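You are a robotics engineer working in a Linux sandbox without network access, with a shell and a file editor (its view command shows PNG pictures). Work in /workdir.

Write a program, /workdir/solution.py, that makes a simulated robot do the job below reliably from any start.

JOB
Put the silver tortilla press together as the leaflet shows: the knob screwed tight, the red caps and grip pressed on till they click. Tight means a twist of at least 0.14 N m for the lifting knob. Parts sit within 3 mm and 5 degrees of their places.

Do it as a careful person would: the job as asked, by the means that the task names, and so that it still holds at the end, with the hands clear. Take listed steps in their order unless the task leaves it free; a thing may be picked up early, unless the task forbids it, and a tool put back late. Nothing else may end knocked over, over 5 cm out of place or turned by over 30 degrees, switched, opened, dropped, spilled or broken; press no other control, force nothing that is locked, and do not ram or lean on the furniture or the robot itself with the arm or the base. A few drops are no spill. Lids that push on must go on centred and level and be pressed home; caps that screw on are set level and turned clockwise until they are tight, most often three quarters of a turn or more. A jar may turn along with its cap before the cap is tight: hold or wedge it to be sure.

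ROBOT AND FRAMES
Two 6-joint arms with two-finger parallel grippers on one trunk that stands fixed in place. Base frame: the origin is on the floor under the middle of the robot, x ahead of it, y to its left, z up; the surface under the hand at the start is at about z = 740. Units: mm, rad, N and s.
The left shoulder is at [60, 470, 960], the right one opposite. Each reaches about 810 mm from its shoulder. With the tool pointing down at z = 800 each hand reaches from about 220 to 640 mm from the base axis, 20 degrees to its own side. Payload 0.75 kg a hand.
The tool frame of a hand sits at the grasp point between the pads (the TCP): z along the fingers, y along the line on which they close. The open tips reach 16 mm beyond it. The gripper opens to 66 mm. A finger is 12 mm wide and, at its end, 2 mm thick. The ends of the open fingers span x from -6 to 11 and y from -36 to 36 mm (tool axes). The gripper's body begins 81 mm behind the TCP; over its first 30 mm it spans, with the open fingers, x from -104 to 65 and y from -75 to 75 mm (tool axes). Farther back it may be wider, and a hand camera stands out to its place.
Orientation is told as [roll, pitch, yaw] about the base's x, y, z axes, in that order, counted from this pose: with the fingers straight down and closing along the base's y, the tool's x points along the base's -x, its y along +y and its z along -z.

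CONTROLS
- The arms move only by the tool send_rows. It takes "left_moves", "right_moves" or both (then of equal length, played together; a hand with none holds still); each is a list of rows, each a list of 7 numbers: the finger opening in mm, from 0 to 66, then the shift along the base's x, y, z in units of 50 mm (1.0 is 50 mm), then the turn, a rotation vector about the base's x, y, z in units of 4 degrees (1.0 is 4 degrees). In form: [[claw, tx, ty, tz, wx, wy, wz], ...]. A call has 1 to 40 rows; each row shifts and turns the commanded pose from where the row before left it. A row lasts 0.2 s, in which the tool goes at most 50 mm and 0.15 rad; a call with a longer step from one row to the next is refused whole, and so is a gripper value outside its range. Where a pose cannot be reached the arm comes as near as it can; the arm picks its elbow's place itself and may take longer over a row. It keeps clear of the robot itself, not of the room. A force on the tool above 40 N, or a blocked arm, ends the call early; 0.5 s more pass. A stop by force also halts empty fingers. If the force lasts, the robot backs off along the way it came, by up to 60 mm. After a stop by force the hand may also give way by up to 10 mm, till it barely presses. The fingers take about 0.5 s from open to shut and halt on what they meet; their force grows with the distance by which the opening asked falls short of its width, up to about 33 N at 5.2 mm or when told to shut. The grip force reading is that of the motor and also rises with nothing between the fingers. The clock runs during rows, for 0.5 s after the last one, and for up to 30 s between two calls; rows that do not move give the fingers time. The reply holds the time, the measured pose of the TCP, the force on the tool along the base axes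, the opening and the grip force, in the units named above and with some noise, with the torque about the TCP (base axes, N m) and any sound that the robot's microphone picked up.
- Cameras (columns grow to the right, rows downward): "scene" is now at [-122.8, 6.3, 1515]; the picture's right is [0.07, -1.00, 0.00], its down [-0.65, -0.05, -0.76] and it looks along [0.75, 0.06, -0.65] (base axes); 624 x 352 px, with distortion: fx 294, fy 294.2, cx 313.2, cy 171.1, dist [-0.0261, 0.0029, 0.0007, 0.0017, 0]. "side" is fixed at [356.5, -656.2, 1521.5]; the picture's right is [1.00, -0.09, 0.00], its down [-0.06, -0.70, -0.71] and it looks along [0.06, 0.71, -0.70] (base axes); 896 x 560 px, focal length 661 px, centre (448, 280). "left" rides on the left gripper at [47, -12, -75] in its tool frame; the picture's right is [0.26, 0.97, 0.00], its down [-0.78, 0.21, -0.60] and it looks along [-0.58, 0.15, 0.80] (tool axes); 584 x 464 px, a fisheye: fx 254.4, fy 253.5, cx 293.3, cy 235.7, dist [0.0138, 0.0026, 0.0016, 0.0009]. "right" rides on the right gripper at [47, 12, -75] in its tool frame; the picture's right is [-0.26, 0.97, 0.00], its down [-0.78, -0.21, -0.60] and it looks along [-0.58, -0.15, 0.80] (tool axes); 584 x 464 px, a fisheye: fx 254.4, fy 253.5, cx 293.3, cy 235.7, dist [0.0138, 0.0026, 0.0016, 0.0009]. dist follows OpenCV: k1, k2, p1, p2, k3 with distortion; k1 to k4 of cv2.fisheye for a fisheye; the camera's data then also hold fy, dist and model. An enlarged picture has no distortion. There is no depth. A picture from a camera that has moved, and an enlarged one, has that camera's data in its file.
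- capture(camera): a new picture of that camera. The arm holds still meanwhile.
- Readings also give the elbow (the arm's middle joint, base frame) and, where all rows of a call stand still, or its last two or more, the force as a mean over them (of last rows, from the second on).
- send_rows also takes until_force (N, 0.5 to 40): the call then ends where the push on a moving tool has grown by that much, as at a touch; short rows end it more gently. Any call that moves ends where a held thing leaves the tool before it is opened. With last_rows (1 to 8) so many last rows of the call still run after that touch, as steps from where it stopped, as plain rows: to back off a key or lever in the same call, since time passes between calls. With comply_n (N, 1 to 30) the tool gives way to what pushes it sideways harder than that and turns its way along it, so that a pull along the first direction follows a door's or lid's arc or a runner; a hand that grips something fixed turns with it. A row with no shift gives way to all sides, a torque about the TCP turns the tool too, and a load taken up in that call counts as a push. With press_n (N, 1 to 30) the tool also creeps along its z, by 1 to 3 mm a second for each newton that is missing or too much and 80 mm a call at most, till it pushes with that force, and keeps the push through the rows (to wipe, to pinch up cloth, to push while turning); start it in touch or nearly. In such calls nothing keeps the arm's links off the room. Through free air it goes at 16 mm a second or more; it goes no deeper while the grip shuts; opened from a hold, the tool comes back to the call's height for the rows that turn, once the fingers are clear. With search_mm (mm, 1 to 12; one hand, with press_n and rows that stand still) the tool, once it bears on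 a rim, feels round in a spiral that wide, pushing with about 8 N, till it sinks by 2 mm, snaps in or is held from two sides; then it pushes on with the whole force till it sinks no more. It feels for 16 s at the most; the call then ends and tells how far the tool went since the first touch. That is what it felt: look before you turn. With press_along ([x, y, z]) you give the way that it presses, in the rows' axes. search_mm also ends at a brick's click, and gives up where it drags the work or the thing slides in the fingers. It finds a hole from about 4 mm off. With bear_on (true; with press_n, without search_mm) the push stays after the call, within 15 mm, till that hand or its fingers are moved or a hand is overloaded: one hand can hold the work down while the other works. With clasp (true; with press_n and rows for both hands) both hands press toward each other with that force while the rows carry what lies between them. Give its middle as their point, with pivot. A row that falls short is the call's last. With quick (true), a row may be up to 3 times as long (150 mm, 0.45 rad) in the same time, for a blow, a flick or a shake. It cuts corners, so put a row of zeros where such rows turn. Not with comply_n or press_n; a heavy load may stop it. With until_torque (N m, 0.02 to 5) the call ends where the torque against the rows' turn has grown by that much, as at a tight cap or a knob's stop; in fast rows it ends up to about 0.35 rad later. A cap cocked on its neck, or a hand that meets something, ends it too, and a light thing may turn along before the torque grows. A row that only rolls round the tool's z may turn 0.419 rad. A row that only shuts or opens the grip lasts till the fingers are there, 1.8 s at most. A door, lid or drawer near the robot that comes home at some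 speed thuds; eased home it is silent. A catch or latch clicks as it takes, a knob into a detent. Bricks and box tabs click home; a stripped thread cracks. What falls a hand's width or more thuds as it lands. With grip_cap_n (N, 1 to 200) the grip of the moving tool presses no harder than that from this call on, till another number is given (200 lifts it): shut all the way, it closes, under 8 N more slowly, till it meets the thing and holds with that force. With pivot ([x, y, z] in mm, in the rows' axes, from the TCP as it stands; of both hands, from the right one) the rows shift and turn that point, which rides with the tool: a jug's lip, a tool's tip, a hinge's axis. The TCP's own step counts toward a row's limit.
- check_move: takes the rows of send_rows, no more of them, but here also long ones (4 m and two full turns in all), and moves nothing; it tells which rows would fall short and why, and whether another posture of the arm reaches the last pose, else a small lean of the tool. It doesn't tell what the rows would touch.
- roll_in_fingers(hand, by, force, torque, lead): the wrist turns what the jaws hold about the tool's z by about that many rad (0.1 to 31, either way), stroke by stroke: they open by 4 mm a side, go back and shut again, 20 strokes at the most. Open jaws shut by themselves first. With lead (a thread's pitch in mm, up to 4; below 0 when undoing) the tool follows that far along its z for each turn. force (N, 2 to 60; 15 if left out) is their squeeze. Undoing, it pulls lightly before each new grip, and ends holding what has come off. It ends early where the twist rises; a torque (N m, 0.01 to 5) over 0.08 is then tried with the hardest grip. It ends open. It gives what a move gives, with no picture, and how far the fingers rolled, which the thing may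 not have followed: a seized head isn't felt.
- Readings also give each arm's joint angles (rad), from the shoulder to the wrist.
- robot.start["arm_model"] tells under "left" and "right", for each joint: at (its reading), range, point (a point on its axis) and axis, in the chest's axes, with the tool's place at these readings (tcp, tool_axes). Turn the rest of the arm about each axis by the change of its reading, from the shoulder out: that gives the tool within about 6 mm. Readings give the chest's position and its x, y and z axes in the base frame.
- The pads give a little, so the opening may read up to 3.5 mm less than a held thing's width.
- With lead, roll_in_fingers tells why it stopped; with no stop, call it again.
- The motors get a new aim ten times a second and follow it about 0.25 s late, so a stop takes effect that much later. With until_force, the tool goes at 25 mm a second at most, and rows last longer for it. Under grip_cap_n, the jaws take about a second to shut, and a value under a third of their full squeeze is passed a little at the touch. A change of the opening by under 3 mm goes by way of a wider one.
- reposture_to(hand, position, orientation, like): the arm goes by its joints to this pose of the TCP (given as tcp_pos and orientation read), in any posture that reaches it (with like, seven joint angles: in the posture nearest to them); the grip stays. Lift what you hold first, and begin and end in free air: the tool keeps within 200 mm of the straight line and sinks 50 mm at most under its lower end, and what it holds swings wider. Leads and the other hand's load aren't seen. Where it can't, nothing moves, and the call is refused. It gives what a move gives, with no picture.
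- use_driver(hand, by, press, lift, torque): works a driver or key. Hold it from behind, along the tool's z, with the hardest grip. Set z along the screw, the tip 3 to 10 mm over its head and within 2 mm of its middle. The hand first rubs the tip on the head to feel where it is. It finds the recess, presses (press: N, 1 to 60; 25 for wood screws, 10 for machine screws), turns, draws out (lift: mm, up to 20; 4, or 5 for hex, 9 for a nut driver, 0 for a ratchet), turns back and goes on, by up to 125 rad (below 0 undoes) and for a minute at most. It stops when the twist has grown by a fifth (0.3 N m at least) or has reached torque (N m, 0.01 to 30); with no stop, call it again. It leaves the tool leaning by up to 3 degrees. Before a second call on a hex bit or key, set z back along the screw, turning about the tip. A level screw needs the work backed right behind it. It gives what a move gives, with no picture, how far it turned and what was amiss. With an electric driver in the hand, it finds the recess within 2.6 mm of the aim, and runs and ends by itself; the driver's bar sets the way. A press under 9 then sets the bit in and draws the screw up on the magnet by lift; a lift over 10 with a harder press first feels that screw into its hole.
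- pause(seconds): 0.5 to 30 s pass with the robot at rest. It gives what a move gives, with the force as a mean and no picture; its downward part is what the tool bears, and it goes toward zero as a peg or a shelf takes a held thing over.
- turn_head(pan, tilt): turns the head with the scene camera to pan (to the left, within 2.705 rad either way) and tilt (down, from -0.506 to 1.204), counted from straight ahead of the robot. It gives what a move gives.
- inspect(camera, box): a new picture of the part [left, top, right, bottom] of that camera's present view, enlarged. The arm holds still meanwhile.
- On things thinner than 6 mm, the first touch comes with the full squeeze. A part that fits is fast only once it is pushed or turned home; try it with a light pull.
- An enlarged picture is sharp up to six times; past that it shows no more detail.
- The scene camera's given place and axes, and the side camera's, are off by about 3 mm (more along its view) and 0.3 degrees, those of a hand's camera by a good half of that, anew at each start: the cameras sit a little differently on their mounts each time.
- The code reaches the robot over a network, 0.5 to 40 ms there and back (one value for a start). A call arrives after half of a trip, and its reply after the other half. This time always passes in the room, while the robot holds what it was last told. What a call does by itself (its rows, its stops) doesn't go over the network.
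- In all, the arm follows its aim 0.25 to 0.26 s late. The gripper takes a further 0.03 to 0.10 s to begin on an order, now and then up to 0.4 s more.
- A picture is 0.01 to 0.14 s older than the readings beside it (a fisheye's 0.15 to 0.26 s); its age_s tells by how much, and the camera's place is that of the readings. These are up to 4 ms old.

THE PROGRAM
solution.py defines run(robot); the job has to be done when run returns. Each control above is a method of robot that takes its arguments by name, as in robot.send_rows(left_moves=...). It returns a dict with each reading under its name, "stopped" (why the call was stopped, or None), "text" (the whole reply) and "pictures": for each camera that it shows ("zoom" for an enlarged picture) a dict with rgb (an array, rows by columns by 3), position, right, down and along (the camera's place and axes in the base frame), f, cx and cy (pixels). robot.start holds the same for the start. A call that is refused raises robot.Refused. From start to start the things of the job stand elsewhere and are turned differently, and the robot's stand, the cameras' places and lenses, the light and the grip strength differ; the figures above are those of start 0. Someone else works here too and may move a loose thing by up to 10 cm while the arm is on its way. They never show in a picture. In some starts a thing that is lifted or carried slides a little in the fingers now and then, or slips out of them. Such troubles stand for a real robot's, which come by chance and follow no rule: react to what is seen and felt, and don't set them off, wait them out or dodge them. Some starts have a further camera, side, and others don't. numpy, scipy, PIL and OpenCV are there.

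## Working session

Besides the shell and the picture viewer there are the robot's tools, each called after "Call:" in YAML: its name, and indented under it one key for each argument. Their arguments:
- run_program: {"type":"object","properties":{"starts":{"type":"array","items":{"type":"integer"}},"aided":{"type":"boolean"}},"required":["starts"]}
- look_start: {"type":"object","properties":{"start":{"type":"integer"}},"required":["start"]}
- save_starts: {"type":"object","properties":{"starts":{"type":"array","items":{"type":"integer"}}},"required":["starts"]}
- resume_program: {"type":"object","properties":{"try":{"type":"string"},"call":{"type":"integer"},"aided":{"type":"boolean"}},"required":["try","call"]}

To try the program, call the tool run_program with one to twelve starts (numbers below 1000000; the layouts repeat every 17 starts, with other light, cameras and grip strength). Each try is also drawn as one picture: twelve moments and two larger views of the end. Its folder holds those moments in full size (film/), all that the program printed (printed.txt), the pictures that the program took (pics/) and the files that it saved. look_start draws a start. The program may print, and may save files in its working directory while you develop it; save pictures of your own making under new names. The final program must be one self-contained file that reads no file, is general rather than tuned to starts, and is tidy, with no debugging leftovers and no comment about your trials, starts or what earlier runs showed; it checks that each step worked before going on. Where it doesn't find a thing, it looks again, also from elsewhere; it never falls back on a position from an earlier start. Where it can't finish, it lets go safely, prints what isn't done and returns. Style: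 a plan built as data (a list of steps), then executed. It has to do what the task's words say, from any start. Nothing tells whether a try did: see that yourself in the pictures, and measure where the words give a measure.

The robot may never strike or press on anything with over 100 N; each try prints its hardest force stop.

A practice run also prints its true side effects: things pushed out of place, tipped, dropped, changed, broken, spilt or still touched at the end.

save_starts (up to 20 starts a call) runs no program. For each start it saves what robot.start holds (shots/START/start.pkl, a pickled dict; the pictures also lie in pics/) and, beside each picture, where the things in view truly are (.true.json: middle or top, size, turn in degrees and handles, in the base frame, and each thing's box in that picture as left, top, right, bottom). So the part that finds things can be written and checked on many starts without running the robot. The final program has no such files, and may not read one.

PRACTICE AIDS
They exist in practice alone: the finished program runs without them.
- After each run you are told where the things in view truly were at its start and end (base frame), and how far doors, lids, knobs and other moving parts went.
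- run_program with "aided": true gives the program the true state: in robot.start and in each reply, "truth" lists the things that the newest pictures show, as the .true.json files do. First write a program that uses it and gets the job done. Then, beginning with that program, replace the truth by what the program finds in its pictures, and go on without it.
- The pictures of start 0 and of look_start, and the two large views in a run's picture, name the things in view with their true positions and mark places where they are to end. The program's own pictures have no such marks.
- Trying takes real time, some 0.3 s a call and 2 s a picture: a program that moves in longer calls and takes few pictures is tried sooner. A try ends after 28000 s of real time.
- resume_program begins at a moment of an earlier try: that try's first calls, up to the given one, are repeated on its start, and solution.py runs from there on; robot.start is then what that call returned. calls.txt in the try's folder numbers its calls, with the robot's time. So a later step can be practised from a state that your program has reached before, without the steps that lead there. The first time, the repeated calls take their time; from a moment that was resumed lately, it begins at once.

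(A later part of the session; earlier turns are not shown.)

```bash
cd /workdir; cat src/k_hand.py src/k_grasp.py dev/h.py dev/mk.sh
```

```text
class Trouble(Exception):
    """A step did not go as planned."""


class Hand(Arm):
    """An arm in the room: where its fingers truly are, what they hold, and how to move without touching things."""

    def __init__(self, robot, side, reply, room):
        self.wrist = Frame(np.eye(4))
        self.tool = Frame(np.eye(4), parent=self.wrist)
        self.fingers = [Frame(np.eye(4), parent=self.tool, solid=finger_solid(k)) for k in (1, -1)]
        self.palm = Frame(np.eye(4), parent=self.tool, solid=palm_solid())
        self.forearm = Frame(np.eye(4), solid=Solid(50.0).rod((0, 0, 0), Z, (-30, FOREARM + 30), 42).done())
        super().__init__(robot, side, reply)
        self.room, self.other, self.held = room, None, None
        self.doubt = vec(4.0, 0.05)
        self.mount = inv(self.T) @ View(reply['pictures'][side]).T
        self.home = self.posture(pose(rot(Z * 0.9 * self.chain.sign) @ DOWN, (270, -450 * self.chain.sign, 1040)))

    def read(self, reply):
        super().read(reply)
        self.wrist.T = self.T
        elbow, _, axes, _ = self.chain.links(self.q)
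        self.forearm.T = pose(axes, elbow)
        for finger, k in zip(self.fingers, (1, -1)):
            finger.T = pose(None, k * self.width / 2 * Y)

    @property
    def now(self):
        return self.tool.world

    def where(self, q):
        return self.chain.forward(q) @ self.tool.T

    def posture(self, T, margin=0.04):
        """The posture for a true pose of the tool, the wrist well bent; None if there is none."""
        T = T @ inv(self.tool.T)
        if self.chain.stretch(T) < 601:
            return next((q for q in self.chain.solve(T, margin) if q[4] > 0.22), None)

    def spheres(self, q, opening=None, load=None):
        """The arm, the hand and its load (points in the tool's frame) as spheres in the room."""
        elbow, wrist, _, T = self.chain.links(q)
        finger = FINGER + (0, (self.width if opening is None else opening) / 2, 0, 0)
        local = [finger, finger * (1, -1, 1, 1), PALM, [(*self.mount[:3, 3], 15)]]
        local = np.vstack(local + ([] if load is None else [load]))
        local[:, :3] = apply(T @ self.tool.T, local[:, :3])
        return np.vstack([local, np.c_[np.linspace(wrist, elbow, 7), np.full(7, 40)]])

    def load(self):
        """What is held, as small spheres in the tool's frame."""
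        if self.held is not None:
            p = self.held.solid.edges[:, :3]
            p = p[::len(p) // 90 + 1]
            return np.c_[apply(self.held.T, p), np.ones(len(p))]

    def route(self, goal, margin=28.0):
        """Postures by which the arm gets to the goal clear of everything."""
        obstacles, other, load = self.room.obstacles(self.tool, self.other.tool), self.other.body(), self.load()

        def gap(q):
            s = self.spheres(q, max(self.width, self.claw), load)
            return min(gap_to(s, obstacles), gap_between(s, other) - 15)

        def span(a, b):
            return norm((b - a) * (600, 600, 450, 160, 220, 110))

        ends = [(q, min(gap(q), margin) - 4) for q in (self.q, goal)]

        def free(a, b):
            s, whole = 0.0, span(a, b) + 1e-6
            while s < whole:
                q = a + (b - a) * s / whole
                spare = gap(q) - min([margin] + [g + 0.12 * span(q, end) for end, g in ends])
                if spare < 0:
                    return False
                s += max(12.0, spare)
            return True

        lifts = [vec(0, -0.16, 0, 0, 0.16, 0), vec(0, -0.32, 0.05, 0, 0.27, 0), vec(0, -0.55, 0.35, 0, 0.2, 0)]
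        ways = [[]] + [[q + up] for q in (self.q, goal, (self.q + goal) / 2) for up in lifts]
        ways += [[self.q + a, goal + b] for a in lifts for b in lifts]
        ways += [[self.q + a, self.home, goal + a] for a in lifts]
        noise = np.random.default_rng(0).normal(size=(150, 2, 6)) * (0.3, 0.2, 0.3, 0.4, 0.3, 0.5)
        ways = sorted(ways, key=lambda w: sum(map(span, [self.q] + w, w + [goal])))
        ways += [[self.q + lifts[1] + a, goal + lifts[1] + b] for a, b in noise]
        for way in ways:
            way = [np.clip(q, LIMITS[:, 0] + (0.05, 0.05, 0.05, 0.05, 2.1, 0.05), LIMITS[:, 1] - 0.05) for q in way]
            if all(map(free, [self.q] + way, way + [goal])):
                return way + [goal]

    def shapes(self):
        return self.fingers + [self.palm, self.forearm]

    def body(self):
        return self.spheres(self.q, load=self.load())

    def go(self, q, within=4.0):
        """Travels to a posture."""
        way = self.route(q)
        if way is None:
            raise Trouble(f'no free way for the {self.side} hand')
        if not self.follow(self.sweep(way)):
            raise Trouble(f'the {self.side} hand was stopped on its way: {self.reply["stopped"]}')
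        self.settle(q, within)

    def slide(self, T, step=15.0, within=None, point=(0, 0, 0), **options):
        """Moves the tool straight to a true pose; tells whether nothing stopped it."""
        path = self.line(T @ inv(self.tool.T), step, 0.008 * step + 0.02)
        if path is None:
            raise Trouble(f'the {self.side} hand cannot follow a straight way')
        done = self.follow(path, still=1 if within else 0, **options)
        if done and within:
            self.settle(path[-1], within, point)
        return done

    def shot(self, around=None, size=None):
        """A picture of the hand's camera with its frame; enlarged if a point and a size in mm are given."""
        if around is None:
            view = self.view = View(self.robot.capture(camera=self.side)['pictures'][self.side])
        else:
            q = apply(inv(self.now @ self.mount), around)
            half = int(np.clip(0.5 * size * self.view.f[0] / norm(q), 40, 150))
            u, v = np.clip(self.view.pixels(q), half, (self.view.width - half, self.view.height - half)).astype(int)
            box = [int(u - half), int(v - half), int(u + half), int(v + half)]
            view = View(self.robot.inspect(camera=self.side, box=box)['pictures']['zoom'])
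        return view, Frame(inv(self.T) @ view.T, parent=self.tool)
PINCH = vec(0.7, 0, 11)


def grasp(point, approach, closing):
    """The tool's pose on a part, with the pads pinching it at the point."""
    R = tool_frame(approach, closing)
    return pose(R, point - R @ PINCH)


def lean(degrees, toward):
    return np.sin(np.radians(degrees)) * toward - np.cos(np.radians(degrees)) * Z


def round_grasps(height, angles):
    return [grasp(height * Z, lean(a, X), Y) for a in angles]


class Kind:
    """A sort of part: its shape, the turns that leave it the same, and how it can be held."""

    def __init__(self, solid, width, grasps, axis=Z, folds=1):
        self.solid, self.width, self.grasps = solid, width, grasps
        self.turns = [pose(rot(axis * 2 * np.pi * k / folds)) for k in range(folds)]
        p = solid.edges[:, :3]
        self.points = p[::len(p) // 90 + 1]


def make_kinds():
    leans = [0, 15, -15, 30, -30, 40, -40, 50, -50, 58, -58]
    slants = [0] + [k * a for a in (20, 30, 40, 48, 60, 75, 90, 115, 135, 150) for k in (1, -1)]
    return {
        'base': Kind(base_solid(), 26, [grasp(vec(0, -FORK, 52), lean(a, X), k * Y) for a in leans[:5] for k in (1, -1)]),
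        'lower': Kind(lower_solid(), 12.1, [grasp(vec(97, 0, 15), lean(a, Y), k * X) for a in leans[:9] for k in (1, -1)], Z, 2),
        'upper': Kind(upper_solid(), 11.6, [grasp(vec(0, 12, 22), lean(a, Y), k * X) for a in leans for k in (1, -1)]),
        'lever': Kind(lever_solid(), 13.8, [grasp(vec(0, 85, -1), lean(a, Y), k * X) for a in leans for k in (1, -1)], Y, 2),
        'pin': Kind(pin_solid(), 21.8, round_grasps(71, slants), Z, 24),
        'cap': Kind(cap_solid(), 21.8, round_grasps(11, slants), Z, 24),
        'grip': Kind(grip_solid(), 24, round_grasps(48, slants), Z, 24),
        'knob': Kind(knob_solid(), 29.6, round_grasps(22.5, slants), Z, 24)}


def back(T, distance):
    return shifted(T, -distance * T[:3, 2])


def stance(hand, poses, opening, obstacles, load=None):
    """The cost of passing through the tool poses, or None if one is out of reach or touches something."""
    postures = []
    for T in poses:
        postures.append(hand.posture(T))
        if postures[-1] is None or np.abs(postures[-1] - postures[0]).max() > 1.2:
            return None
    gap = min(gap_to(hand.spheres(q, opening, load), obstacles, 12.0) for q in postures)
    if gap < 0.5:
        return None
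    q, stretch = np.array(postures), max(hand.chain.stretch(T) for T in poses)
    return (max(0, stretch - 560) / 30) ** 2 + 6 * max(0, 0.55 - q[:, 4].min()) + 2 / (gap + 1) \
        + 3 * max(0, np.abs(q[:, [3, 5]]).max() - 2.5) + 0.1 * np.abs(q[0, 3]) + 0.03 * np.abs(q[0, 5])
import pickle
LOG=[]
np.set_printoptions(precision=2, suppress=True, linewidth=200)
def log(*a):
    LOG.append(tuple({k:v for k,v in x.items() if k not in('pictures','truth','arm_model')} if isinstance(x,dict) else x for x in a))
def dump(): pickle.dump(LOG,open('log.pkl','wb'))
def err(T, C):
    return np.r_[T[:3,3]-C[:3,3], np.degrees(rotvec(T[:3,:3]@C[:3,:3].T))]
def six(T): return np.r_[T[:3,3],np.degrees(rotvec(T[:3,:3]))]
def tilted(head,tilt,roll=0): return rot(Z*head)@rot(Y*-tilt)@DOWN@rot(Z*roll)
NPIC=[0]
def show(shots,bodies,blockers=(),tag=''):
    cols=((0,255,255),(0,255,0),(255,0,255),(255,255,0),(0,128,255))
    for v,cam in shots:
        im=v.rgb[:,:,::-1].copy()
        for i,b in enumerate(bodies):
            q=visible_edges(v,cam,b,list(bodies)+list(blockers))[0]
            for u in v.pixels(q): cv2.circle(im,(int(round(u[0]*16)),int(round(u[1]*16))),9,cols[i%len(cols)],-1,cv2.LINE_AA,4)
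        cv2.putText(im,f'{NPIC[0]} {tag} '+' '.join(f'{b.score:.2f}' for b in bodies),(4,14),0,0.5,(0,255,255),1)
        cv2.imwrite(f'o{NPIC[0]:03d}.jpg',im); NPIC[0]+=1
def from_truth(room,truth):
    names={'press base':('base',base_solid),'lower press plate':('lower',lower_solid),'upper press plate':('upper',upper_solid),'press lever':('lever',lever_solid),'pivot pin':('pin',pin_solid),'pin cap':('cap',cap_solid),'lever grip':('grip',grip_solid),'lifting knob':('knob',knob_solid)}
    seen=set(); P={}
    for t in truth:
        key=(t['name'],tuple(t['centre']))
        if key in seen: continue
        seen.add(key)
        if t['name']=='blue parts board': room.set_board(pose(rot(Z*np.radians(t['yaw']+90)),(*t['centre'][:2],0)))
        if t['name'] not in names: continue
        n,f=names[t['name']]; s=f(); R=rot(Z*np.radians(t['yaw']))
        if n=='lever': R=rot(Z*np.radians(t['yaw']))
        if n in('cap','knob') and t.get('tilt',0)>170: R=rot(X*np.pi)
        T=pose(R,vec(*t['centre'])-R@s.centre)
        th=Thing(n,s,T); room.parts.append(th); P.setdefault(n,[]).append(th)
    return P
def loosen(f,spread):
    f.start=f.T.copy(); f.spread=None if spread is None else np.repeat(spread,6//len(spread)).astype(float)
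def see(hands,bodies,reach=8,tag='',zoom=None,finest=0.25):
    """bodies: {thing:spread}"""
    shots=[h.shot() for h in hands]
    room=hands[0].room
    for t in room.parts: loosen(t,bodies.get(t))
    for h in (hands[0],hands[0].other): loosen(h.tool,h.doubt if h in hands else None)
    bl=[t for t in room.parts if t not in bodies]+hands[0].fingers+hands[0].other.fingers
    fit(shots,list(bodies),bl,reach,finest)
    if zoom is not None:
        shots+=[h.shot(*zoom) for h in hands]
        for t in bodies: pass
        fit(shots,list(bodies),bl,1.0,0.15)
    for h in hands: h.doubt=vec(2.0,0.015)
    show(shots,list(bodies),bl,tag)
    print(NPIC[0]-1,tag,' | '.join(f'{t.name} {t.score:.2f} {t.moved()[:3]}{np.degrees(t.moved()[3:])}' for t in bodies if t.spread is not None),'E',*[six(h.tool.T) for h in hands])
    return shots
def setup(robot):
    s=robot.start; room=Room()
    L,R=Hand(robot,'left',s,room),Hand(robot,'right',s,room); L.other,R.other=R,L
    return room,L,R
def st(h,tag=''): print(tag,'pos',h.now[:3,3].round(1),'F',h.force,'w',h.width,h.reply['stopped'] or '', h.reply.get('sound') or '')
#!/bin/bash
cd /workdir && cat src/k_{geom,cam,solid,fit,kin,arm,parts,room,hand,grasp}.py dev/h.py dev/ops.py $1 > solution.py
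if [ -n "$2" ]; then python3 -c "
import base64,re,sys
print('import base64\nSTATE=pickle.loads(base64.b64decode(%r))\nNCALL[0]=%s'%(base64.b64encode(open('$2','rb').read()),re.findall(r'(\d+)\.pkl','$2')[0]))" >> solution.py; fi
python3 -m py_compile solution.py
```

```bash
cd /workdir; cat dev/ops.py; for i in 12 15 16 17 18 19 21 22 25 26; do echo "--- e$i"; cat dev/e$i.py; done
```

```text
KINDS=make_kinds(); VERB=1
RESTING=(3,3,1,.012,.012,.04); HELD=(2.5,1.5,2.5,.04,.12,.04)
def look(hands,things,reach=8,tag='',zoom=None,still=(),spread={}):
    room=hands[0].room; both=(hands[0],hands[0].other)
    r=hands[0].robot.pause(seconds=0.5); [h.read(r) for h in both]
    shots=[h.shot() for h in hands]
    if zoom is not None: shots+=[h.shot(*zoom) for h in hands]
    for h in both: loosen(h.tool,(h.doubt if reach<=8 else (6,.03)) if h in hands else None)
    fr=[]
    for t in things:
        holder=next((h for h in both if h.held is t),None)
        if holder: A,s=holder.now@pose(None,PINCH),HELD
        elif t.parent is not None: A,s=t.world,(1,1,1,.01,.01,.01)
        else: A,s=pose(None,apply(t.world,t.solid.centre)),RESTING
        f=Frame(A if t.parent is None else inv(t.parent.world)@A,spread.get(t,s),t.parent); t.attach(f); fr.append(f)
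    bodies=list(things)+list(still)
    bl=[t for t in room.parts if t not in bodies]+both[0].shapes()+both[1].shapes()
    pickle.dump((shots,bodies,bl),open(f'look{NPIC[0]}.pkl','wb')) if 0 else 0
    ms=track(shots,bodies,bl,reach,lambda b:[Z*a for a in ((0,-.06,.06) if b.solid.radius>60 else (0,))]) if reach>8 else fit(shots,bodies,bl,reach,0.25 if zoom is None else 0.15)
    tag+=' '+'/'.join(f'{m.hits/(m.count+3)*10:.0f}' for m in ms)
    show(shots,bodies,bl,tag)
    for t,f in zip(things,fr): t.attach(f.parent)
    for h in hands: h.doubt=vec(2.0,0.015)
    if VERB: print(NPIC[0]-1,tag,' | '.join(f'{t.name} {t.score:.2f} {f.moved()[:3].round(1)}{np.degrees(f.moved()[3:]).round(1)}' for t,f in zip(things,fr)))
def best_pick(h,t,G):
    k=KINDS[t.name]; obs=h.room.obstacles(h.tool,h.other.tool); c=[]
    for S in k.turns:
        T=t.world@S@G; v=stance(h,[T,back(T,50),shifted(T,Z*(70 if t.name=='pin' else 40))],k.width+22,obs)
        if v is not None: c.append((v,S))
    return min(c,key=lambda x:x[0]) if c else None
def best_place(h,t,G,goal,d):
    k=KINDS[t.name]; obs=h.room.obstacles(h.tool,h.other.tool,t); c=[]
    for S in k.turns:
        T=goal@S@G; v=stance(h,[T,shifted(T,d),back(T,45)],k.width+12,obs)
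        if v is not None: c.append((v,S))
    return min(c,key=lambda x:x[0]) if c else None
def choose(hands,t,goal,d,only=None):
    c=[]
    for h in hands:
        for i,G in enumerate(KINDS[t.name].grasps):
            if only is not None and i not in only: continue
            a=best_pick(h,t,G); b=a and best_place(h,t,G,goal,d)
            if b: c.append((a[0]+b[0],h,i,a[1]@G,inv(a[1])@b[1]@np.eye(4),b[1]@inv(a[1])))
    c.sort(key=lambda x:x[0]); print(t.name,[(round(float(x[0]),2),x[1].side[0],x[2]) for x in c[:4]])
    return c[0][1],c[0][3],c[0][5]
def pick(h,t,G):
    k=KINDS[t.name]; h.claw=min(66,k.width+26)
    h.go(h.posture(back(t.world@G,50))); look([h],[t],25,'pre',spread={t:(10,10,1,.03,.03,.3)})
    h.slide(back(t.world@G,22),within=1.5); look([h],[t],3,'near')
    h.slide(t.world@G,10,within=1);
    h.grip(0); t.attach(h.tool,inv(G)); h.held=t
    h.slide(shifted(h.now,Z*(70 if t.name=='pin' else 45)),10,within=3)
    look([h],[t],5,'held')
def aim(h,goal): return goal@inv(h.held.T)
def release(h,parent=None,T=None):
    t=h.held; h.grip(KINDS[t.name].width+14); t.attach(parent,T); h.held=None
    h.slide(back(h.now,45),15)
SEAT={'lower':pose(None,(0,0,26)),'upper':pose(None,(0,-0.4,31.6)),'lever':pose(None,(0,-FORK,PIVOT_Z))}
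def lay_on(h,t,base,S,others=()):
    goal=lambda dz: base.world@pose(None,(0,0,dz))@SEAT[t.name]@S
    h.go(h.posture(aim(h,goal(55)))); look([h],[t,base],6,'over',still=others)
    h.slide(aim(h,goal(24 if t.name!='lower' else 12)),10,within=1); look([h],[t,base],2.5,'close',still=others)
    print('err',six(inv(goal(0))@t.world))
    return goal
def save_state(room,L,R):
    idx={id(t):i for i,t in enumerate(room.parts)}
    d=dict(board=room.board.T,parts=[(t.name,t.T,None if t.parent is None else idx.get(id(t.parent),'left' if t.parent is L.tool else 'right')) for t in room.parts],
      hands=[(h.tool.T,h.mount,h.aim,h.heading,h.claw) for h in (L,R)],trim=[(h.trim,h.lead,h.exert) for h in(L,R)])
    n=NCALL[0]; pickle.dump(d,open(f'state{n}.pkl','wb')); print('STATE',n)
NCALL=[0]
class Counted:
    def __init__(s,r): s.r=r; s.start=r.start; s.Refused=r.Refused
    def __getattr__(s,n):
        f=getattr(s.r,n)
        def g(**k): NCALL[0]+=1; return f(**k)
        return g
def restore(robot,d):
    room=Room(); room.set_board(d['board']); s=dict(robot.start)
    if 'left_tcp_pos' not in s: s=robot.pause(seconds=0.5)
    s['pictures']={k:dict(rgb=np.zeros((2,2,3)),right=X,down=Y,along=Z,position=X,f=1,cx=0,cy=0) for k in('left','right')}
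    L,R=Hand(robot,'left',s,room),Hand(robot,'right',s,room); L.other,R.other=R,L
    for h,v in zip((L,R),d['hands']): h.tool.T,h.mount,h.aim,h.heading,h.claw=v; h.aim=h.aim.copy(); h.doubt=vec(2,.015)
    for k,h in enumerate((L,R)):
        if 'trim' in d: h.trim,h.lead,h.exert=d['trim'][k]
        else: q=h.q.copy(); h.resync(); h.rest(); h.aim=q; print('sync',h.q-q)
    room.parts=[Thing(n,KINDS[n].solid,T) for n,T,_ in d['parts']]; P={}
    for t,(n,_,p) in zip(room.parts,d['parts']):
        P.setdefault(n,[]).append(t)
        if p in('left','right'): h=L if p=='left' else R; t.parent=h.tool; h.held=t
        elif p is not None: t.parent=room.parts[p]
    return room,L,R,P
def run(robot):
    try: main(Counted(robot))
    finally: dump()

def witness(h,point,prefer,poses,opening=66):
    """h goes where it sees the point from about the preferred direction, clear of the other hand at its poses."""
    o=h.other; busy=np.vstack([o.spheres(o.posture(T),load=None) for T in poses]); full=np.vstack([o.spheres(o.posture(T),load=o.load()) for T in poses])
    obs=h.room.obstacles(h.tool,o.tool); c=[]
    for head in np.arange(18)*np.pi/9:
        toward=rot(Z*head)@X
        for tilt in (15,35,55):
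            for roll in range(4):
                for dist in (75,120,170):
                    R=tool_frame(lean(tilt,toward),np.cross(Z,toward))@rot(Z*roll*np.pi/2); T=pose(R,point-R@vec(0,0,dist))
                    eye=(T@h.mount)[:3,3]; c.append((3*(1-unit(eye-point)@unit(prefer))+dist/200,T,eye))
    c.sort(key=lambda x:x[0]); best=None
    for v,T,eye in c:
        if best and v>best[0]: break
        q=h.posture(T)
        if q is None: continue
        sight=np.c_[np.linspace(eye,point+25*unit(eye-point),10),np.linspace(0,12,10)]
        if gap_between(sight,busy)<0: continue
        s=h.spheres(q,opening)
        if gap_between(s,full)<35 or gap_to(s,obs)<22: continue
        v+=0.3*stance(h,[T],opening,[])
        if best is None or v<best[0]: best=v,q,eye
    print('witness',round(best[0],2),unit(best[2]-point),norm(best[2]-point))
    h.claw=opening; h.go(best[1],10)
def drag(h,base,goal):
    room=h.room
    c=[(stance(h,[base.world@G,back(base.world@G,50)],50,[]),stance(h,[goal@G],50,[]),G) for G in KINDS['base'].grasps[:2]]
    G=min([x for x in c if x[0] is not None and x[1] is not None],key=lambda x:x[0]+x[1])[2]
    t=base; h.claw=56
    h.go(h.posture(back(t.world@G,70))); look([h],[t],8,'pre',spread={t:(5,5,1,.03,.03,.04)})
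    h.slide(t.world@G,10,within=1); h.grip(0)
    A=base.world; base.attach(h.tool); h.held=base; n=int(norm(goal[:3,3]-A[:3,3])/45)+1
    for k in list(range(1,n+1))+[n]:
        s=k/n; w=rotvec(goal[:3,:3]@A[:3,:3].T); p=A[:3,3]+(goal[:3,3]-A[:3,3])*(s,s**1.6,0)
        T=pose(rot(w*s)@A[:3,:3],p)@G; T[2,3]=room.floor(T[:3,3]+X*55)+63
        h.slide(T,10)
    st(h,'dragged'); h.grip(56); t.attach(None); h.held=None; h.slide(back(h.now,70))
    t.T=pose(goal[:3,:3],(*t.T[:2,3],740))
    look([h],[t],10,'after',spread={t:(6,6,.5,.005,.005,.08)}); print(six(base.world))
def put(h,t,goal,S=np.eye(4)):
    goal=goal@S
    h.go(h.posture(aim(h,shifted(goal,Z*45)))); h.slide(aim(h,shifted(goal,Z*8)),12,within=2)
    h.slide(aim(h,shifted(goal,Z*-5)),4,touching=True); release(h,None,goal)
    look([h],[t],15,'put',spread={t:(5,5,3,.15,.15,.15)})
def holds(h,t,T,i,ways,opening,obs,loaded):
    """The cheapest turn of grasp i on the part at T: (cost, turn) or None."""
    k=KINDS[t.name]; G=k.grasps[i]; best=None
    load=np.c_[apply(inv(G),k.points),np.zeros(len(k.points))] if loaded else None
    for S in k.turns:
        A=T@S@G
        if A[2,2]>-0.3 or abs(A[2,1])>0.3 or h.chain.stretch(A)>600: continue
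        v=stance(h,[A,back(A,45)]+[shifted(A,d) for d in ways],opening,obs)
        if v is not None and loaded and gap_to(h.spheres(h.posture(shifted(A,Z*3)),opening,load),obs)<0: v=None
        if v is not None and (best is None or v<best[0]): best=v,S
    return best
def spots(room,t,reserved=()):
    obs=room.obstacles(t); found=[]
    c=[vec(x,y,0) for x in range(270,680,30) for y in range(-390,480,30)]
    for p in sorted(c,key=lambda p:np.hypot(p[0]-60,abs(p[1])+470)):
        z=room.floor(p); p=p+Z*z
        if any(room.floor(p+d)!=z for d in(X*45,-X*45,Y*45,-Y*45)) or any(norm(p-q)<100 for q in found): continue
        ring=np.array([(*(p+rot(Z*a)@X*r+Z*16),8) for r in(0,25,50) for a in np.arange(10)*np.pi/5])
        if gap_to(ring,obs)>5: found.append(p)
    return found[:9]
def rests(t,p):
    k=KINDS[t.name]; s=k.solid; out=[]
    if t.name!='pin': out.append(pose(None,p))
    for a in np.arange(12)*np.pi/6:
        R=rot(Z*a)@rot(Y*np.pi/2); out.append(pose(R,p+Z*s.high[0]-R@s.centre))
    return out
def next_hop(hands,t,goal,d):
    """(hand, grasp, None, turn) if the part can go straight to its goal, else (hand, grasp, resting pose)."""
    room=hands[0].room; k=KINDS[t.name]; obs=room.obstacles(hands[0].tool,hands[1].tool,t)
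    keys=[(h,i) for h in hands for i in range(len(k.grasps))]
    lift=Z*(60 if t.name=='pin' and t.world[2,2]>.9 else 40)
    picks={x:v for x in keys if (v:=holds(x[0],t,t.world,x[1],[lift],k.width+20,obs,False))}
    value={x:(v[0],None,v[1]) for x in keys if x[1] in getattr(k,'only',range(99)) and (v:=holds(x[0],t,goal,x[1],[d],k.width+10,obs,False))}
    print(t.name,'picks',''.join(h.side[0] for h,i in picks),'goals',' '.join(h.side[0]+str(i) for h,i in value))
    R=[T for p in spots(room,t) for T in rests(t,p)]; cache={}
    def c(j,x):
        if (j,x) not in cache: cache[j,x]=holds(x[0],t,R[j],x[1],[Z*40],k.width+20,obs,True)
        return cache[j,x]
    for _ in range(3):
        ok=[x for x in picks if x in value]
        if ok:
            x=min(ok,key=lambda x:picks[x][0]+value[x][0]); S=picks[x][1]; _,T,S2=value[x]
            return x[0],S@k.grasps[x[1]],T,S2@inv(S)
        left={j:min(v) for j in range(len(R)) if (v:=[c(j,x)[0]+value[x][0] for x in value if c(j,x)])}
        for group in(picks,keys):
            for x in group:
                v=[(c(j,x)[0]+3+left[j],j) for j in left if x not in value and c(j,x)]
                if v: j=min(v)[1]; value[x]=(min(v)[0],R[j],c(j,x)[1])
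            if any(x in value for x in picks): break
def fetch(hands,t,goal,d):
    for _ in range(4):
        h,G,T,S=next_hop(hands,t,goal,d); print(h.side,'rest',None if T is None else six(T))
        if h.other.held is None and norm(h.other.q-h.other.home)>.1: h.other.go(h.other.home,15)
        if h.held is None: h.tool.T=pose(h.tool.T[:3,:3],h.tool.T[:3,3]*0.3)
        pick(h,t,G)
        if T is None: return h,S
        put(h,t,T,S)
def axle(base,low=True): return base.world@pose(rot(Y*-np.pi/2),(0,FORK,HINGE_Z) if low else (0,-FORK,PIVOT_Z))
def said(h): return [x[:260] for x in h.reply['text'].split('\n') if not x.startswith(('left_','right_','chest','head pan','clock')) and 'allow a turn' not in x]
def both_rows(L,R,dl,dr,n,**o):
    r=L.robot.send_rows(left_moves=[[float(L.claw),*(dl/n/50).tolist(),0,0,0]]*n+[[float(L.claw),0,0,0,0,0,0]],right_moves=[[float(R.claw),*(dr/n/50).tolist(),0,0,0]]*n+[[float(R.claw),0,0,0,0,0,0]],**o)
    L.read(r); R.read(r); return r
def take(h,t,G):
    k=KINDS[t.name]; h.claw=k.width+16
    h.go(h.posture(back(t.world@G,40))); look([h,h.other],[t.parent],15,'pre',still=[t])
    h.slide(back(t.world@G,18),within=1); h.slide(t.world@G,10,within=0.8); h.grip(0)
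def squeeze(A,B,a,f):
    """A pushes along -a, B along +a."""
    A.exert,B.exert=-a*f,a*f; rows={h.side+'_moves':h.rows([h.aim]*2) for h in (A,B)}; n=max(map(len,rows.values()))
    rows={k:v+v[-1:]*(n-len(v)) for k,v in rows.items()}
    r=A.robot.send_rows(**rows); A.read(r); B.read(r); return r

def lay_fork(h,t,base,K,seat,steps,s,others):
    def goal(dx,dz,roll): return seat()@pose(rot(Y*np.radians(-roll)),(dx,0,dz))@inv(K)
    return goal
--- e12
def main(robot):
    room,L,R,P=restore(robot,STATE); base=P['base'][0]; base.T[:3,3]=(344,28,746)
    t=P['lower'][0]; h,G,S=choose([L],t,base.world@SEAT['lower'],Z*55); pick(h,t,G)
    goal=lambda dz: base.world@pose(None,(0,0,dz))@SEAT[t.name]@S
    witness(R,apply(base.world,(70,0,30)),vec(0,-1,1),[aim(h,goal(d)) for d in(0,55)])
    h.go(h.posture(aim(h,goal(55)))); look([L,R],[t,base],6,'over')
    h.slide(aim(h,goal(10)),10,within=1); look([L,R],[t,base],2.5,'close'); print('err',six(inv(goal(0))@t.world))
    h.slide(aim(h,goal(7)),5,within=0.8); h.slide(aim(h,goal(-4)),3,touching=True); st(h,'down')
    release(h,base); look([L,R],[t,base],3,'after',spread={t:(3,.03)}); print('lower',six(t.T)); h.go(h.home)
    t=max(P['cap'],key=lambda t:t.world[0,3]); g=pose(None,(290,-300,740))
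    h,G,S=choose([R],t,g,Z*45); pick(h,t,G); put(h,t,g,S)
    save_state(room,L,R)
    t=P['upper'][0]; h,G,S=choose([R],t,base.world@SEAT['upper'],Z*55); k=KINDS['upper']; h.claw=40
    h.go(h.posture(back(t.world@G,50))); look([h],[t],8,'pre')
    h.slide(back(t.world@G,22),within=1.5); look([h],[t],3,'near')
    h.slide(t.world@G,10,within=1); h.grip(0); t.attach(h.tool,inv(G)); h.held=t
    h.slide(shifted(h.now,vec(-100,-10,0)),12); st(h,'dragged')
    h.slide(shifted(h.now,Z*100),12,within=4); st(h,'lifted'); look([h],[t],6,'held')
    witness(L,apply(base.world,(0,110,50)),vec(0.6,0.2,1),[aim(h,goal(d)) for d in(0,55)])
    h.go(h.posture(aim(h,goal(65)))); look([L,R],[t,base],6,'over',still=P['lower'])
    h.slide(aim(h,goal(32)),10,within=1); look([L,R],[t,base],2.5,'close',still=P['lower']); print('err',six(inv(goal(0))@t.world))
    save_state(room,L,R)
--- e15
def main(robot):
    room,L,R,P=restore(robot,STATE); base=P['base'][0]; t=P['upper'][0]; h=R
    K=pose(None,(0,110.4,11.7)); seat=lambda: base.world@pose(None,(0,FORK,HINGE_Z))
    def goal(dx,dz,roll): return seat()@pose(rot(Y*np.radians(-roll)),(dx,0,dz))@inv(K)
    def e(): return six(inv(seat())@t.world@K).round(1)
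    h.slide(shifted(h.now,Z*20),10)
    look([L,R],[t,base],25,'close',still=P['lower']); print(e())
    pt=lambda: (t.T@K)[:3,3]; s=-1
    h.slide(aim(h,goal(5*s,34,10*s)),5,within=0.8,point=pt()); print(e())
    look([L,R],[t,base],3,'down',still=P['lower']); print(e())
    h.slide(aim(h,goal(5*s,32,10*s)),5,within=0.8,point=pt()); print(e())
    for dx,dz,roll in((5,20,10),(-3.5,18.5,10),(-2.5,13,0),(0,6,0),(0,-4,0)):
        h.slide(aim(h,goal(dx*s,dz,roll*s)),2.5,touching=True); print(e(),h.force)
        look([L,R],[t,base],4,'down',still=P['lower']); print('   ',e())
    release(h,base); look([L,R],[t,base],12,'after',spread={t:(3,.03)}); print('upper',six(t.T),e()); h.go(h.home); L.go(L.home)
    save_state(room,L,R)
--- e16
def axle(base,low=True): return base.world@pose(rot(Y*-np.pi/2),(0,FORK,HINGE_Z) if low else (0,-FORK,PIVOT_Z))
def main(robot):
    room,L,R,P=restore(robot,STATE); base=P['base'][0]; t=P['pin'][0]
    goal=lambda d: axle(base)@pose(None,(0,0,24.2-60+d))
    h,S=fetch([L,R],t,goal(0),axle(base)[:3,2]*75)
    e=lambda: six(inv(goal(0)@S)@t.world).round(1)
    h.go(h.posture(aim(h,goal(78)@S))); look([h],[t,base],15,'over',still=P['lower']+P['upper']); print(e())
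    h.slide(aim(h,goal(64)@S),5,within=0.8,point=t.T[:3,3]); look([h],[t,base],3,'near',still=P['lower']+P['upper']); print(e())
    print(six(S)); save_state(room,L,R)
--- e17
def main(robot):
    room,L,R,P=restore(robot,STATE); base=P['base'][0]; t=P['pin'][0]; h=L; S=turn(165); up=P['upper'][0]
    goal=lambda d: axle(base)@pose(None,(0,0,24.2-60+d))
    e=lambda: six(inv(goal(0)@S)@t.world).round(1)
    witness(R,apply(base.world,(0,110,50)),vec(0.5,-0.6,1),[aim(h,goal(d)@S) for d in(0,65)])
    look([L,R],[t,base,up],20,'w',still=P['lower']); print(e(),six(up.T))
    h.slide(aim(h,goal(63)@S),5,within=0.8,point=t.T[:3,3])
    for d in(54,44,30,15,5,-3,-10):
        h.slide(aim(h,goal(d)@S),2.5,touching=True); print(d,e(),h.force,said(h))
        look([L,R],[t,base,up],4,'in',still=P['lower']); print('   ',e())
    print(six(up.T))
    release(h,base); look([L,R],[t,base,up],12,'after',spread={t:(3,.03)}); print(e())
    save_state(room,L,R)
--- e18
def main(robot):
    room,L,R,P=restore(robot,STATE); base=P['base'][0]; pin=P['pin'][0]; up=P['upper'][0]; R.tool.T=np.eye(4)
    pin.attach(base,inv(base.world)@axle(base)@pose(None,(0,0,24.2-60)))
    t=max(P['cap'],key=lambda t:t.world[1,3])
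    goal=lambda d: axle(base)@pose(rot(X*np.pi),(0,0,-24.5-d))
    h,S=fetch([L,R],t,goal(0),goal(0)[:3,2]*25)
    e=lambda: six(inv(goal(0)@S)@t.world).round(1)
    h.go(h.posture(aim(h,goal(28)@S)))
    witness(L,apply(base.world,(0,110,50)),vec(0.5,0.3,1),[aim(h,goal(d)@S) for d in(0,30)])
    look([L,R],[t,base],25,'over',still=P['lower']+P['upper']+[pin]); print(e())
    h.slide(aim(h,goal(16)@S),5,within=0.8,point=t.T[:3,3]); look([L,R],[t,base],3,'near',still=P['lower']+P['upper']+[pin]); print(e())
    print(six(S)); save_state(room,L,R)
    h.slide(aim(h,goal(14)@S),5,within=0.8,point=t.T[:3,3])
    for d in(8,4,0,-4,-8):
        h.slide(aim(h,goal(d)@S),2,touching=True); print(d,e(),h.force,said(h))
        look([L,R],[t,base,pin],4,'in',still=P['lower']+[up],spread={pin:(.3,.3,4,.01,.01,.01)}); print('   ',e())
--- e19
def main(robot):
    room,L,R,P=restore(robot,STATE); base=P['base'][0]; pin=P['pin'][0]; up=P['upper'][0]; h=R; t=R.held
    goal=lambda d: axle(base)@pose(rot(X*np.pi),(0,0,-24.5-d)); S=np.eye(4)
    e=lambda: six(inv(goal(0)@S)@t.world).round(1)
    obs=room.obstacles(L.tool,R.tool,pin)
    c=[(v[0],i,v[1]) for i in range(21) if (v:=holds(L,pin,pin.world,i,[],38,obs,False))]; _,i,S2=min(c,key=lambda x:x[0]); print(i)
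    take(L,pin,S2@KINDS['pin'].grasps[i]); st(L,'holds')
    look([L,R],[t,base],3,'near',still=P['lower']+P['upper']+[pin]); print(e())
    save_state(room,L,R)
    h.slide(aim(h,goal(14)@S),5,within=0.8,point=t.T[:3,3])
    h.slide(aim(h,goal(5)@S),2,touching=True); print(e(),h.force,said(h))
    a=goal(0)[:3,2]; l0=L.now[:3,3]
    for k in range(12):
        r=both_rows(L,R,a*2.5,-a*2.5,2); print(k,e()[:3],'L',round((L.now[:3,3]-l0)@a,1),'F',round(L.force@a,1),round(R.force@a,1),r['stopped'] or '',said(h))
        if r['stopped'] or 'click' in r['text']: break
    look([L,R],[t,base],4,'in',still=P['lower']+[up]); print('   ',e())
--- e21
def main(robot):
    room,L,R,P=restore(robot,STATE); base=P['base'][0]; pin=P['pin'][0]; up=P['upper'][0]; h=R; t=R.held
    goal=lambda d: axle(base)@pose(rot(X*np.pi),(0,0,-24.5-d)); S=np.eye(4)
    e=lambda: six(inv(goal(0)@S)@t.world).round(1)
    h.slide(aim(h,goal(14)@S),5,within=0.8,point=t.T[:3,3])
    h.slide(aim(h,goal(1)@S),2,touching=True); print(e(),h.force,said(h))
    a=goal(0)[:3,2]; l0=L.now[:3,3]
    for f in range(3,31,3):
        r=squeeze(R,L,a,f); print(f,e()[:3],'L',(L.now[:3,3]-l0).round(1),'F',round(L.force@a,1),round(R.force@a,1),r['stopped'] or '',said(h))
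        if r['stopped'] or 'snap' in r['text']: print({k:v for k,v in r.items() if 'snap' in str(v) and k!='text'}); break
    squeeze(R,L,a,0)
    L.grip(36); release(R,base); L.slide(back(L.now,45)); look([L,R],[t,base],4,'in',still=P['lower']+[up]); print('   ',e())
    t.attach(base,inv(base.world)@goal(0)); L.go(L.home); R.go(R.home)
    save_state(room,L,R)
    t=P['knob'][0]; KINDS['knob'].only=[0]
    goal=lambda d: up.world@pose(None,STUD+Z*d)
    h,S=fetch([L,R],t,goal(0),Z*25)
    e=lambda: six(inv(goal(0)@S)@t.world).round(1)
    h.go(h.posture(aim(h,goal(30)@S))); look([h],[t,base],20,'over',still=P['lower']+[up]); print(e())
    h.slide(aim(h,goal(17)@S),5,within=0.8,point=t.T[:3,3]); look([h],[t,base],3,'near',still=P['lower']+[up]); print(e(),six(S))
    save_state(room,L,R)
--- e22
def main(robot):
    room,L,R,P=restore(robot,STATE); base=P['base'][0]; up=P['upper'][0]
    t=P['knob'][0]; KINDS['knob'].only=[0]
    goal=lambda d: up.world@pose(None,STUD+Z*d)
    h,S=fetch([L,R],t,goal(0),Z*25)
    e=lambda: six(inv(goal(0)@S)@t.world).round(1)
    h.go(h.posture(aim(h,goal(30)@S))); look([h],[t,base],20,'over',still=P['lower']+[up]); print(e())
    h.slide(aim(h,goal(17)@S),5,within=0.8,point=t.T[:3,3]); look([h],[t,base],3,'near',still=P['lower']+[up]); print(e(),six(S))
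    save_state(room,L,R)
    h.slide(aim(h,goal(14)@S),5,within=0.8,point=t.T[:3,3])
    for d in (9,5,1):
        h.slide(aim(h,goal(d)@S),2,touching=True); print(e(),h.force,said(h))
    look([h],[t,base],3,'on',still=P['lower']+[up]); print(e())
--- e25
def main(robot):
    room,L,R,P=restore(robot,STATE); base=P['base'][0]; up=P['upper'][0]
    t=P['knob'][0]; h=L; sg=h.chain.sign; t.T=pose(None,STUD+Z); h.tool.T=np.eye(4)
    def roll(to,step=0.14,**o):
        n=int(abs(to-h.aim[5])/step)+1; aims=[np.r_[h.aim[:5],v] for v in np.linspace(h.aim[5],to,n+1)[1:]]
        r=h.send(h.rows(aims),**o); h.aim=aims[-1]
        if r['stopped']: h.rest()
        return r['stopped']
    h.claw=46; G=KINDS['knob'].grasps[0]
    q=h.posture(back(t.world@G,15)); q[5]=0.54*sg; h.go(q); Ps=[]
    for r in (0.54,-2.6):
        roll(r*sg); look([h],[up],15,'c',still=P['lower']+[base,t],spread={up:(2,2,.3,.005,.005,.02)}); Ps.append(h.T@inv(h.now)@t.world); print(six(Ps[-1]),six(h.tool.T))
    p=np.mean([apply(T,Z*22.5) for T in Ps],0); a=unit(Ps[0][:3,2]+Ps[1][:3,2])
    T=pose(tool_frame(-a,h.T[:3,1]),p+a*11); h.tool.T=np.eye(4); h.slide(T,5,within=0.6,point=Z*11)
    h.grip(0,grip_cap_n=15)
    for k in range(3):
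        while sg*h.aim[5]<2.59:
            s=roll(sg*min(2.6,sg*h.aim[5]+1.05),until_torque=0.12); print(k,round(h.q[5],2),(h.T[:3,3]-T[:3,3]).round(1),'M',round(h.torque@h.now[:3,2],3),h.force,h.width,s or '',said(h))
            if s: break
        if s: break
        h.grip(40); roll(-2.6*sg); h.grip(0)
    for k in range(12):
        s=roll(h.aim[5]+sg*0.03); print(round(h.q[5],3),round(h.aim[5],3),'M',round(h.torque@h.now[:3,2],3),said(h))
        if abs(h.torque@h.now[:3,2])>0.24: break
    h.grip(44); h.slide(back(h.now,45)); look([h],[t,up],12,'on',still=P['lower']+[base],spread={t:(3,.03),up:(3,.03)}); print(six(t.T),six(up.T))
    h.grip(40,grip_cap_n=200); h.go(h.home); save_state(room,L,R)
--- e26
def main(robot):
    room,L,R,P=restore(robot,STATE); base=P['base'][0]; up=P['upper'][0]
    t=P['knob'][0]; h=L; sg=h.chain.sign; t.T=pose(None,STUD); up.T[2,3]=31.8; h.tool.T=np.eye(4)
    h.claw=46; G=KINDS['knob'].grasps[0]
    q=h.posture(back(t.world@G,15)); q[5]=0.54*sg; h.go(q); Ps=[]; print('trim',h.trim*1e3)
    for r in (0.54,-2.6):
        h.roll(r,0.4); look([h],[up],15,'c',still=P['lower']+[base,t],spread={up:(2,2,.3,.005,.005,.02)}); Ps.append(h.T@inv(h.now)@t.world); print(six(Ps[-1]),h.T[:3,3])
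    p=np.mean([apply(T,Z*22.5) for T in Ps],0); a=unit(Ps[0][:3,2]+Ps[1][:3,2])
    T=pose(tool_frame(-a,h.T[:3,1]),p+a*11); h.tool.T=np.eye(4); h.slide(T,5,within=0.6,point=Z*11)
    h.grip(0,grip_cap_n=15)
    for k in range(14):
        h.roll(sg*h.aim[5]+0.03,0.1); print(round(h.q[5],3),round(h.aim[5],3),(h.T[:3,3]-T[:3,3]).round(1),'M',round(h.torque@h.now[:3,2],3),said(h))
        if abs(h.torque@h.now[:3,2])>0.26: break
    h.grip(44); h.slide(back(h.now,45)); h.grip(40,grip_cap_n=200); save_state(room,L,R)
    t=P['lever'][0]; h,S=fetch([L,R],t,base.world@SEAT['lever'],Z*35)
    e=lambda: six(inv(base.world@SEAT['lever'])@t.world@inv(S)).round(1)
    goal=lambda dx,dz,roll: base.world@SEAT['lever']@pose(rot(Y*np.radians(-roll)),(dx,0,dz))@S
    h.go(h.posture(aim(h,goal(0,45,0)))); look([h],[t,base],20,'over',still=P['lower']+[up]); print(e(),six(S),six(t.T))
    save_state(room,L,R)
```

View /workdir/start0/pics/000_side.png

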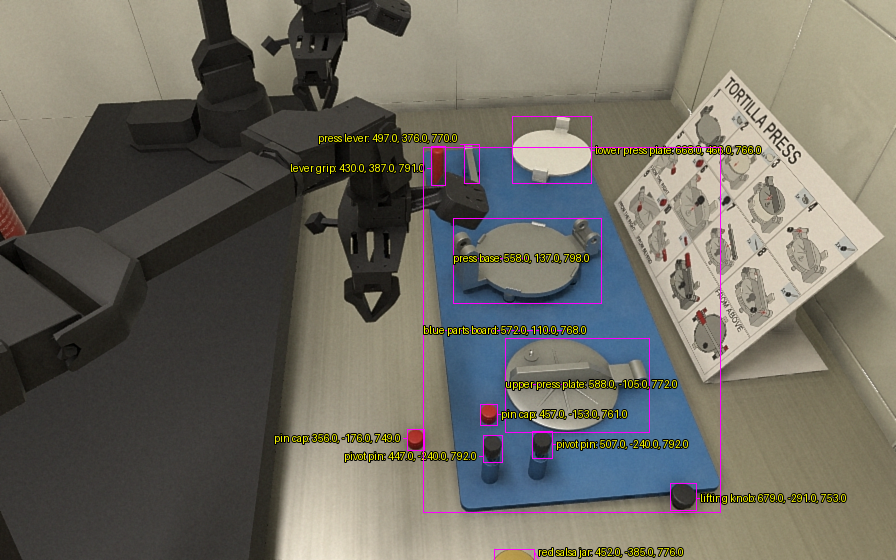

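```bash
cd /workdir; ls runs/033_start0 runs/033_start0/film; tail -20 runs/033_start0/printed.txt; cat dev/mont.py dev/lib.py | head -100
```

```text
runs/033_start0:
calls.txt
film
film.png
log.pkl
o000.jpg
o001.jpg
o002.jpg
o003.jpg
o004.jpg
o005.jpg
pics
printed.txt
solution.py
state509.pkl
state525.pkl

runs/033_start0/film:
00_553s.png
01_553s.png
02_583s.png
03_583s.png
04_583s.png
05_614s.png
06_614s.png
07_647s.png
08_647s.png
09_647s.png
10_675s.png
11_675s.png
2.498 2.487 [ 0.6  0.2 -0. ] M -0.111 []
2.471 2.457 [0.6 0.2 0.1] M -0.125 []
2.44 2.427 [0.6 0.1 0.1] M -0.19 []
2.407 2.397 [0.6 0.  0.2] M -0.19 []
2.382 2.367 [ 0.5 -0.1  0.4] M -0.217 []
2.351 2.337 [ 0.5 -0.2  0.4] M -0.173 []
2.321 2.307 [ 0.5 -0.4  0.5] M -0.171 []
2.293 2.277 [ 0.4 -0.4  0.4] M -0.216 []
2.265 2.247 [ 0.4 -0.5  0.4] M -0.215 []
2.232 2.217 [ 0.3 -0.6  0.4] M -0.212 []
2.211 2.187 [ 0.3 -0.7  0.5] M -0.229 []
STATE 509
lever picks llllllllllllllllllll goals l0 l1 l2 l3 l4 l5 l6 l7 l8 l9 l11 l12 l13 r0 r1 r2 r3 r4 r5 r6 r7 r11
left rest None
2 pre 7 lever 0.67 [ 1.6 -4.8 -0. ][0.7 0.4 0.8]
3 near 7 lever 0.68 [-0.5  0.   0.2][0.2 0.  0.1]
4 held 6 lever 0.58 [ 0.7  0.7 -0.8][-0.7 -0.7  0.3]
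5 over 6/5/4/2 lever 0.59 [ 0.1 -1.  -0.3][ 0.3 -0.1 -1. ] | base 0.46 [ 0.5 -0.1 -0.1][ 0.  -0.4  0.7]
[ 1.8 -2.9 53.4 -3.  -0.4  0. ] [0. 0. 0. 0. 0. 0.] [  86.56   -1.42   10.12 -126.32  127.9    -1.43]
STATE 525
import cv2,sys,numpy as np
def mont(files,out,cols=2,w=896,label=True):
    ims=[]
    for f in files:
        i=cv2.imread(f) if isinstance(f,str) else f
        i=cv2.resize(i,(w,int(w*i.shape[0]/i.shape[1])),interpolation=cv2.INTER_AREA if i.shape[1]>w else cv2.INTER_CUBIC)
        if label and isinstance(f,str): cv2.putText(i,'/'.join(f.split('/')[-3:]).replace('pics/',''),(4,14),0,0.45,(0,255,255),1)
        ims.append(i)
    H=max(i.shape[0] for i in ims)
    ims=[np.pad(i,((0,H-i.shape[0]),(0,0),(0,0))) for i in ims]
    while len(ims)%cols: ims.append(ims[0]*0)
    cv2.imwrite(out,np.vstack([np.hstack(ims[k:k+cols]) for k in range(0,len(ims),cols)]))
if __name__=='__main__':
    mont(sys.argv[3:],'/workdir/pics/a.png',int(sys.argv[1]),int(sys.argv[2]))
import json,glob,pickle,sys,os
for _f in os.environ.get('MODS','k_geom k_cam k_solid k_fit').split():
    exec(compile(open(f'/workdir/src/{_f}.py').read(),_f,'exec'))
def load(f):
    d=json.load(open(f.replace('.png','.json'))); d['rgb']=cv2.imread(f)[:,:,::-1].copy(); return View(d)
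def zooms(run): return sorted(glob.glob(f'/workdir/runs/{run}/pics/*zoom.png'))
def truth(s):
    th={}
    for f in glob.glob(f'/workdir/shots/{s}/pics/*.true.json'):
        for t in json.load(open(f))['things']:
            if 'yaw' in t: th[(t['name'],tuple(t['centre']))]=t
    return [th[k] for k in sorted(th)]
def plane_img(v,T,o,a,b,ra,rb,s=4,grid=10):
    A,B=np.meshgrid(np.arange(ra[0],ra[1],1/s),np.arange(rb[1],rb[0],-1/s))
    P=apply(T,np.array(o)+A[...,None]*a+B[...,None]*b)
    im=v.sample(v.rgb,v.project(P))[:,:,::-1].copy()
    for x in range(int(np.ceil(ra[0]/grid))*grid,int(ra[1]),grid):
        for y in range(int(np.ceil(rb[0]/grid))*grid,int(rb[1]),grid):
            cv2.circle(im,(int((x-ra[0])*s),int((rb[1]-y)*s)),1,(0,255,255),-1)
        if x%(2*grid)==0: cv2.putText(im,str(x),(int((x-ra[0])*s)-8,10),0,0.35,(0,255,255),1)
    for y in range(int(np.ceil(rb[0]/grid))*grid,int(rb[1]),grid):
        if y%(2*grid)==0: cv2.putText(im,str(y),(0,int((rb[1]-y)*s)+3),0,0.35,(0,255,255),1)
    return im
def save(ims,name='a',axis=0):
    if axis==0:
        W=max(i.shape[1] for i in ims); im=np.vstack([np.pad(i,((0,2),(0,W-i.shape[1]),(0,0))) for i in ims])
    else:
        H=max(i.shape[0] for i in ims); im=np.hstack([np.pad(i,((0,H-i.shape[0]),(0,2),(0,0))) for i in ims])
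    cv2.imwrite(f'/workdir/pics/{name}.png',im); return im
def overlay(v,cam,bodies,blockers=(),k=1.0,crop=False,cols=((0,255,255),(0,255,0),(255,0,255),(255,255,0),(0,128,255))):
    im=cv2.resize(v.rgb[:,:,::-1],None,fx=k,fy=k,interpolation=cv2.INTER_CUBIC); al=[]
    for i,b in enumerate(bodies):
        q=visible_edges(v,cam,b,list(bodies)+list(blockers))[0]
        if len(q):
            uv=(v.pixels(q)+0.5)*k-0.5; al.append(uv)
            for u in uv: cv2.circle(im,(int(round(u[0]*16)),int(round(u[1]*16))),14,cols[i%len(cols)],-1,cv2.LINE_AA,4)
    if crop and al:
        uv=np.vstack(al); a=np.maximum(uv.min(0)-25,0).astype(int); b=(uv.max(0)+25).astype(int); im=im[a[1]:b[1],a[0]:b[0]]
    return im
def fitparams(build,P,free,items,reaches=(2,1,0.6,0.4,0.3,0.25,0.25),sig=1.5):
    """items: list of (view,camFrame,bodyFrame[,blockers]); shared shape parameters."""
    P=dict(P); P0=dict(P)
    for reach in reaches:
        S=build(**P); Ss=[]
        for k in free:
            S2=build(**{**P,k:P[k]+1e-3}); assert S2.every.shape==S.every.shape,k
            S2.edges=S2.every[S.keep]; Ss.append(S2)
        frames=list(dict.fromkeys(f for it in items for x in it[1:3] for f in x.loose()))
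        n=6*len(frames); data=[]
        for it in items:
            v,c,b=it[:3]; b.solid=S; bl=list(it[3]) if len(it)>3 else []
            m=Match(v,c,b,[b]+bl,reach)
            if not len(m.local): continue
            eye=apply(inv(b.world),c.world[:3,3]); e=S.outline(eye)
            from scipy.spatial import cKDTree
            idx=cKDTree(e[:,:3]).query(m.local)[1]
            D=np.stack([(S2.outline(eye)[idx,:3]-e[idx,:3])/1e-3 for S2 in Ss],-1); D[np.abs(D)>20]=0
            data.append((m,D))
        for _ in range(5):
            pr=np.concatenate([np.maximum(f.spread,1e-5) for f in frames]+[np.full(len(free),sig)])**-2.
            H=np.diag(pr); g=-pr*np.concatenate([f.moved() for f in frames]+[[P[k]-P0[k] for k in free]])
            for m,D in data:
                gap,trust,slope,sigma,_=m.pull(reach)
                J=np.hstack([m.rows(slope,frames),np.einsum('nc,nck->nk',slope@(inv(m.camera.world)@m.body.world)[:3,:3],D)])
                w=trust/(2*sigma)**2; H+=(J.T*w)@J; g+=(J.T*w)@gap
            d=np.linalg.solve(H,g)
            for f,x in zip(frames,d[:n].reshape(-1,6)): f.T=f.T@pose(rot(x[3:]),x[:3])
            for k,x in zip(free,d[n:]): P[k]+=x
            for m,D in data: m.local=m.local+D@d[n:]
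    sd=np.sqrt(np.diag(np.linalg.inv(H)))[n:]
    print('  '.join(f'{k}={P[k]:.2f}({s:.2f})' for k,s in zip(free,sd)))
    S=build(**P)
    for it in items: it[2].solid=S
    return P
def tpose(t,dz=None):
    return pose(rot(Z*np.radians(t['yaw'])),(t['centre'][0],t['centre'][1],t['foot_top_z'][0]))
```

```bash
cd /workdir; python3 dev/mont.py 2 700 runs/033_start0/film/11_675s.png runs/033_start0/o005.jpg
```

```text
(no output)
```

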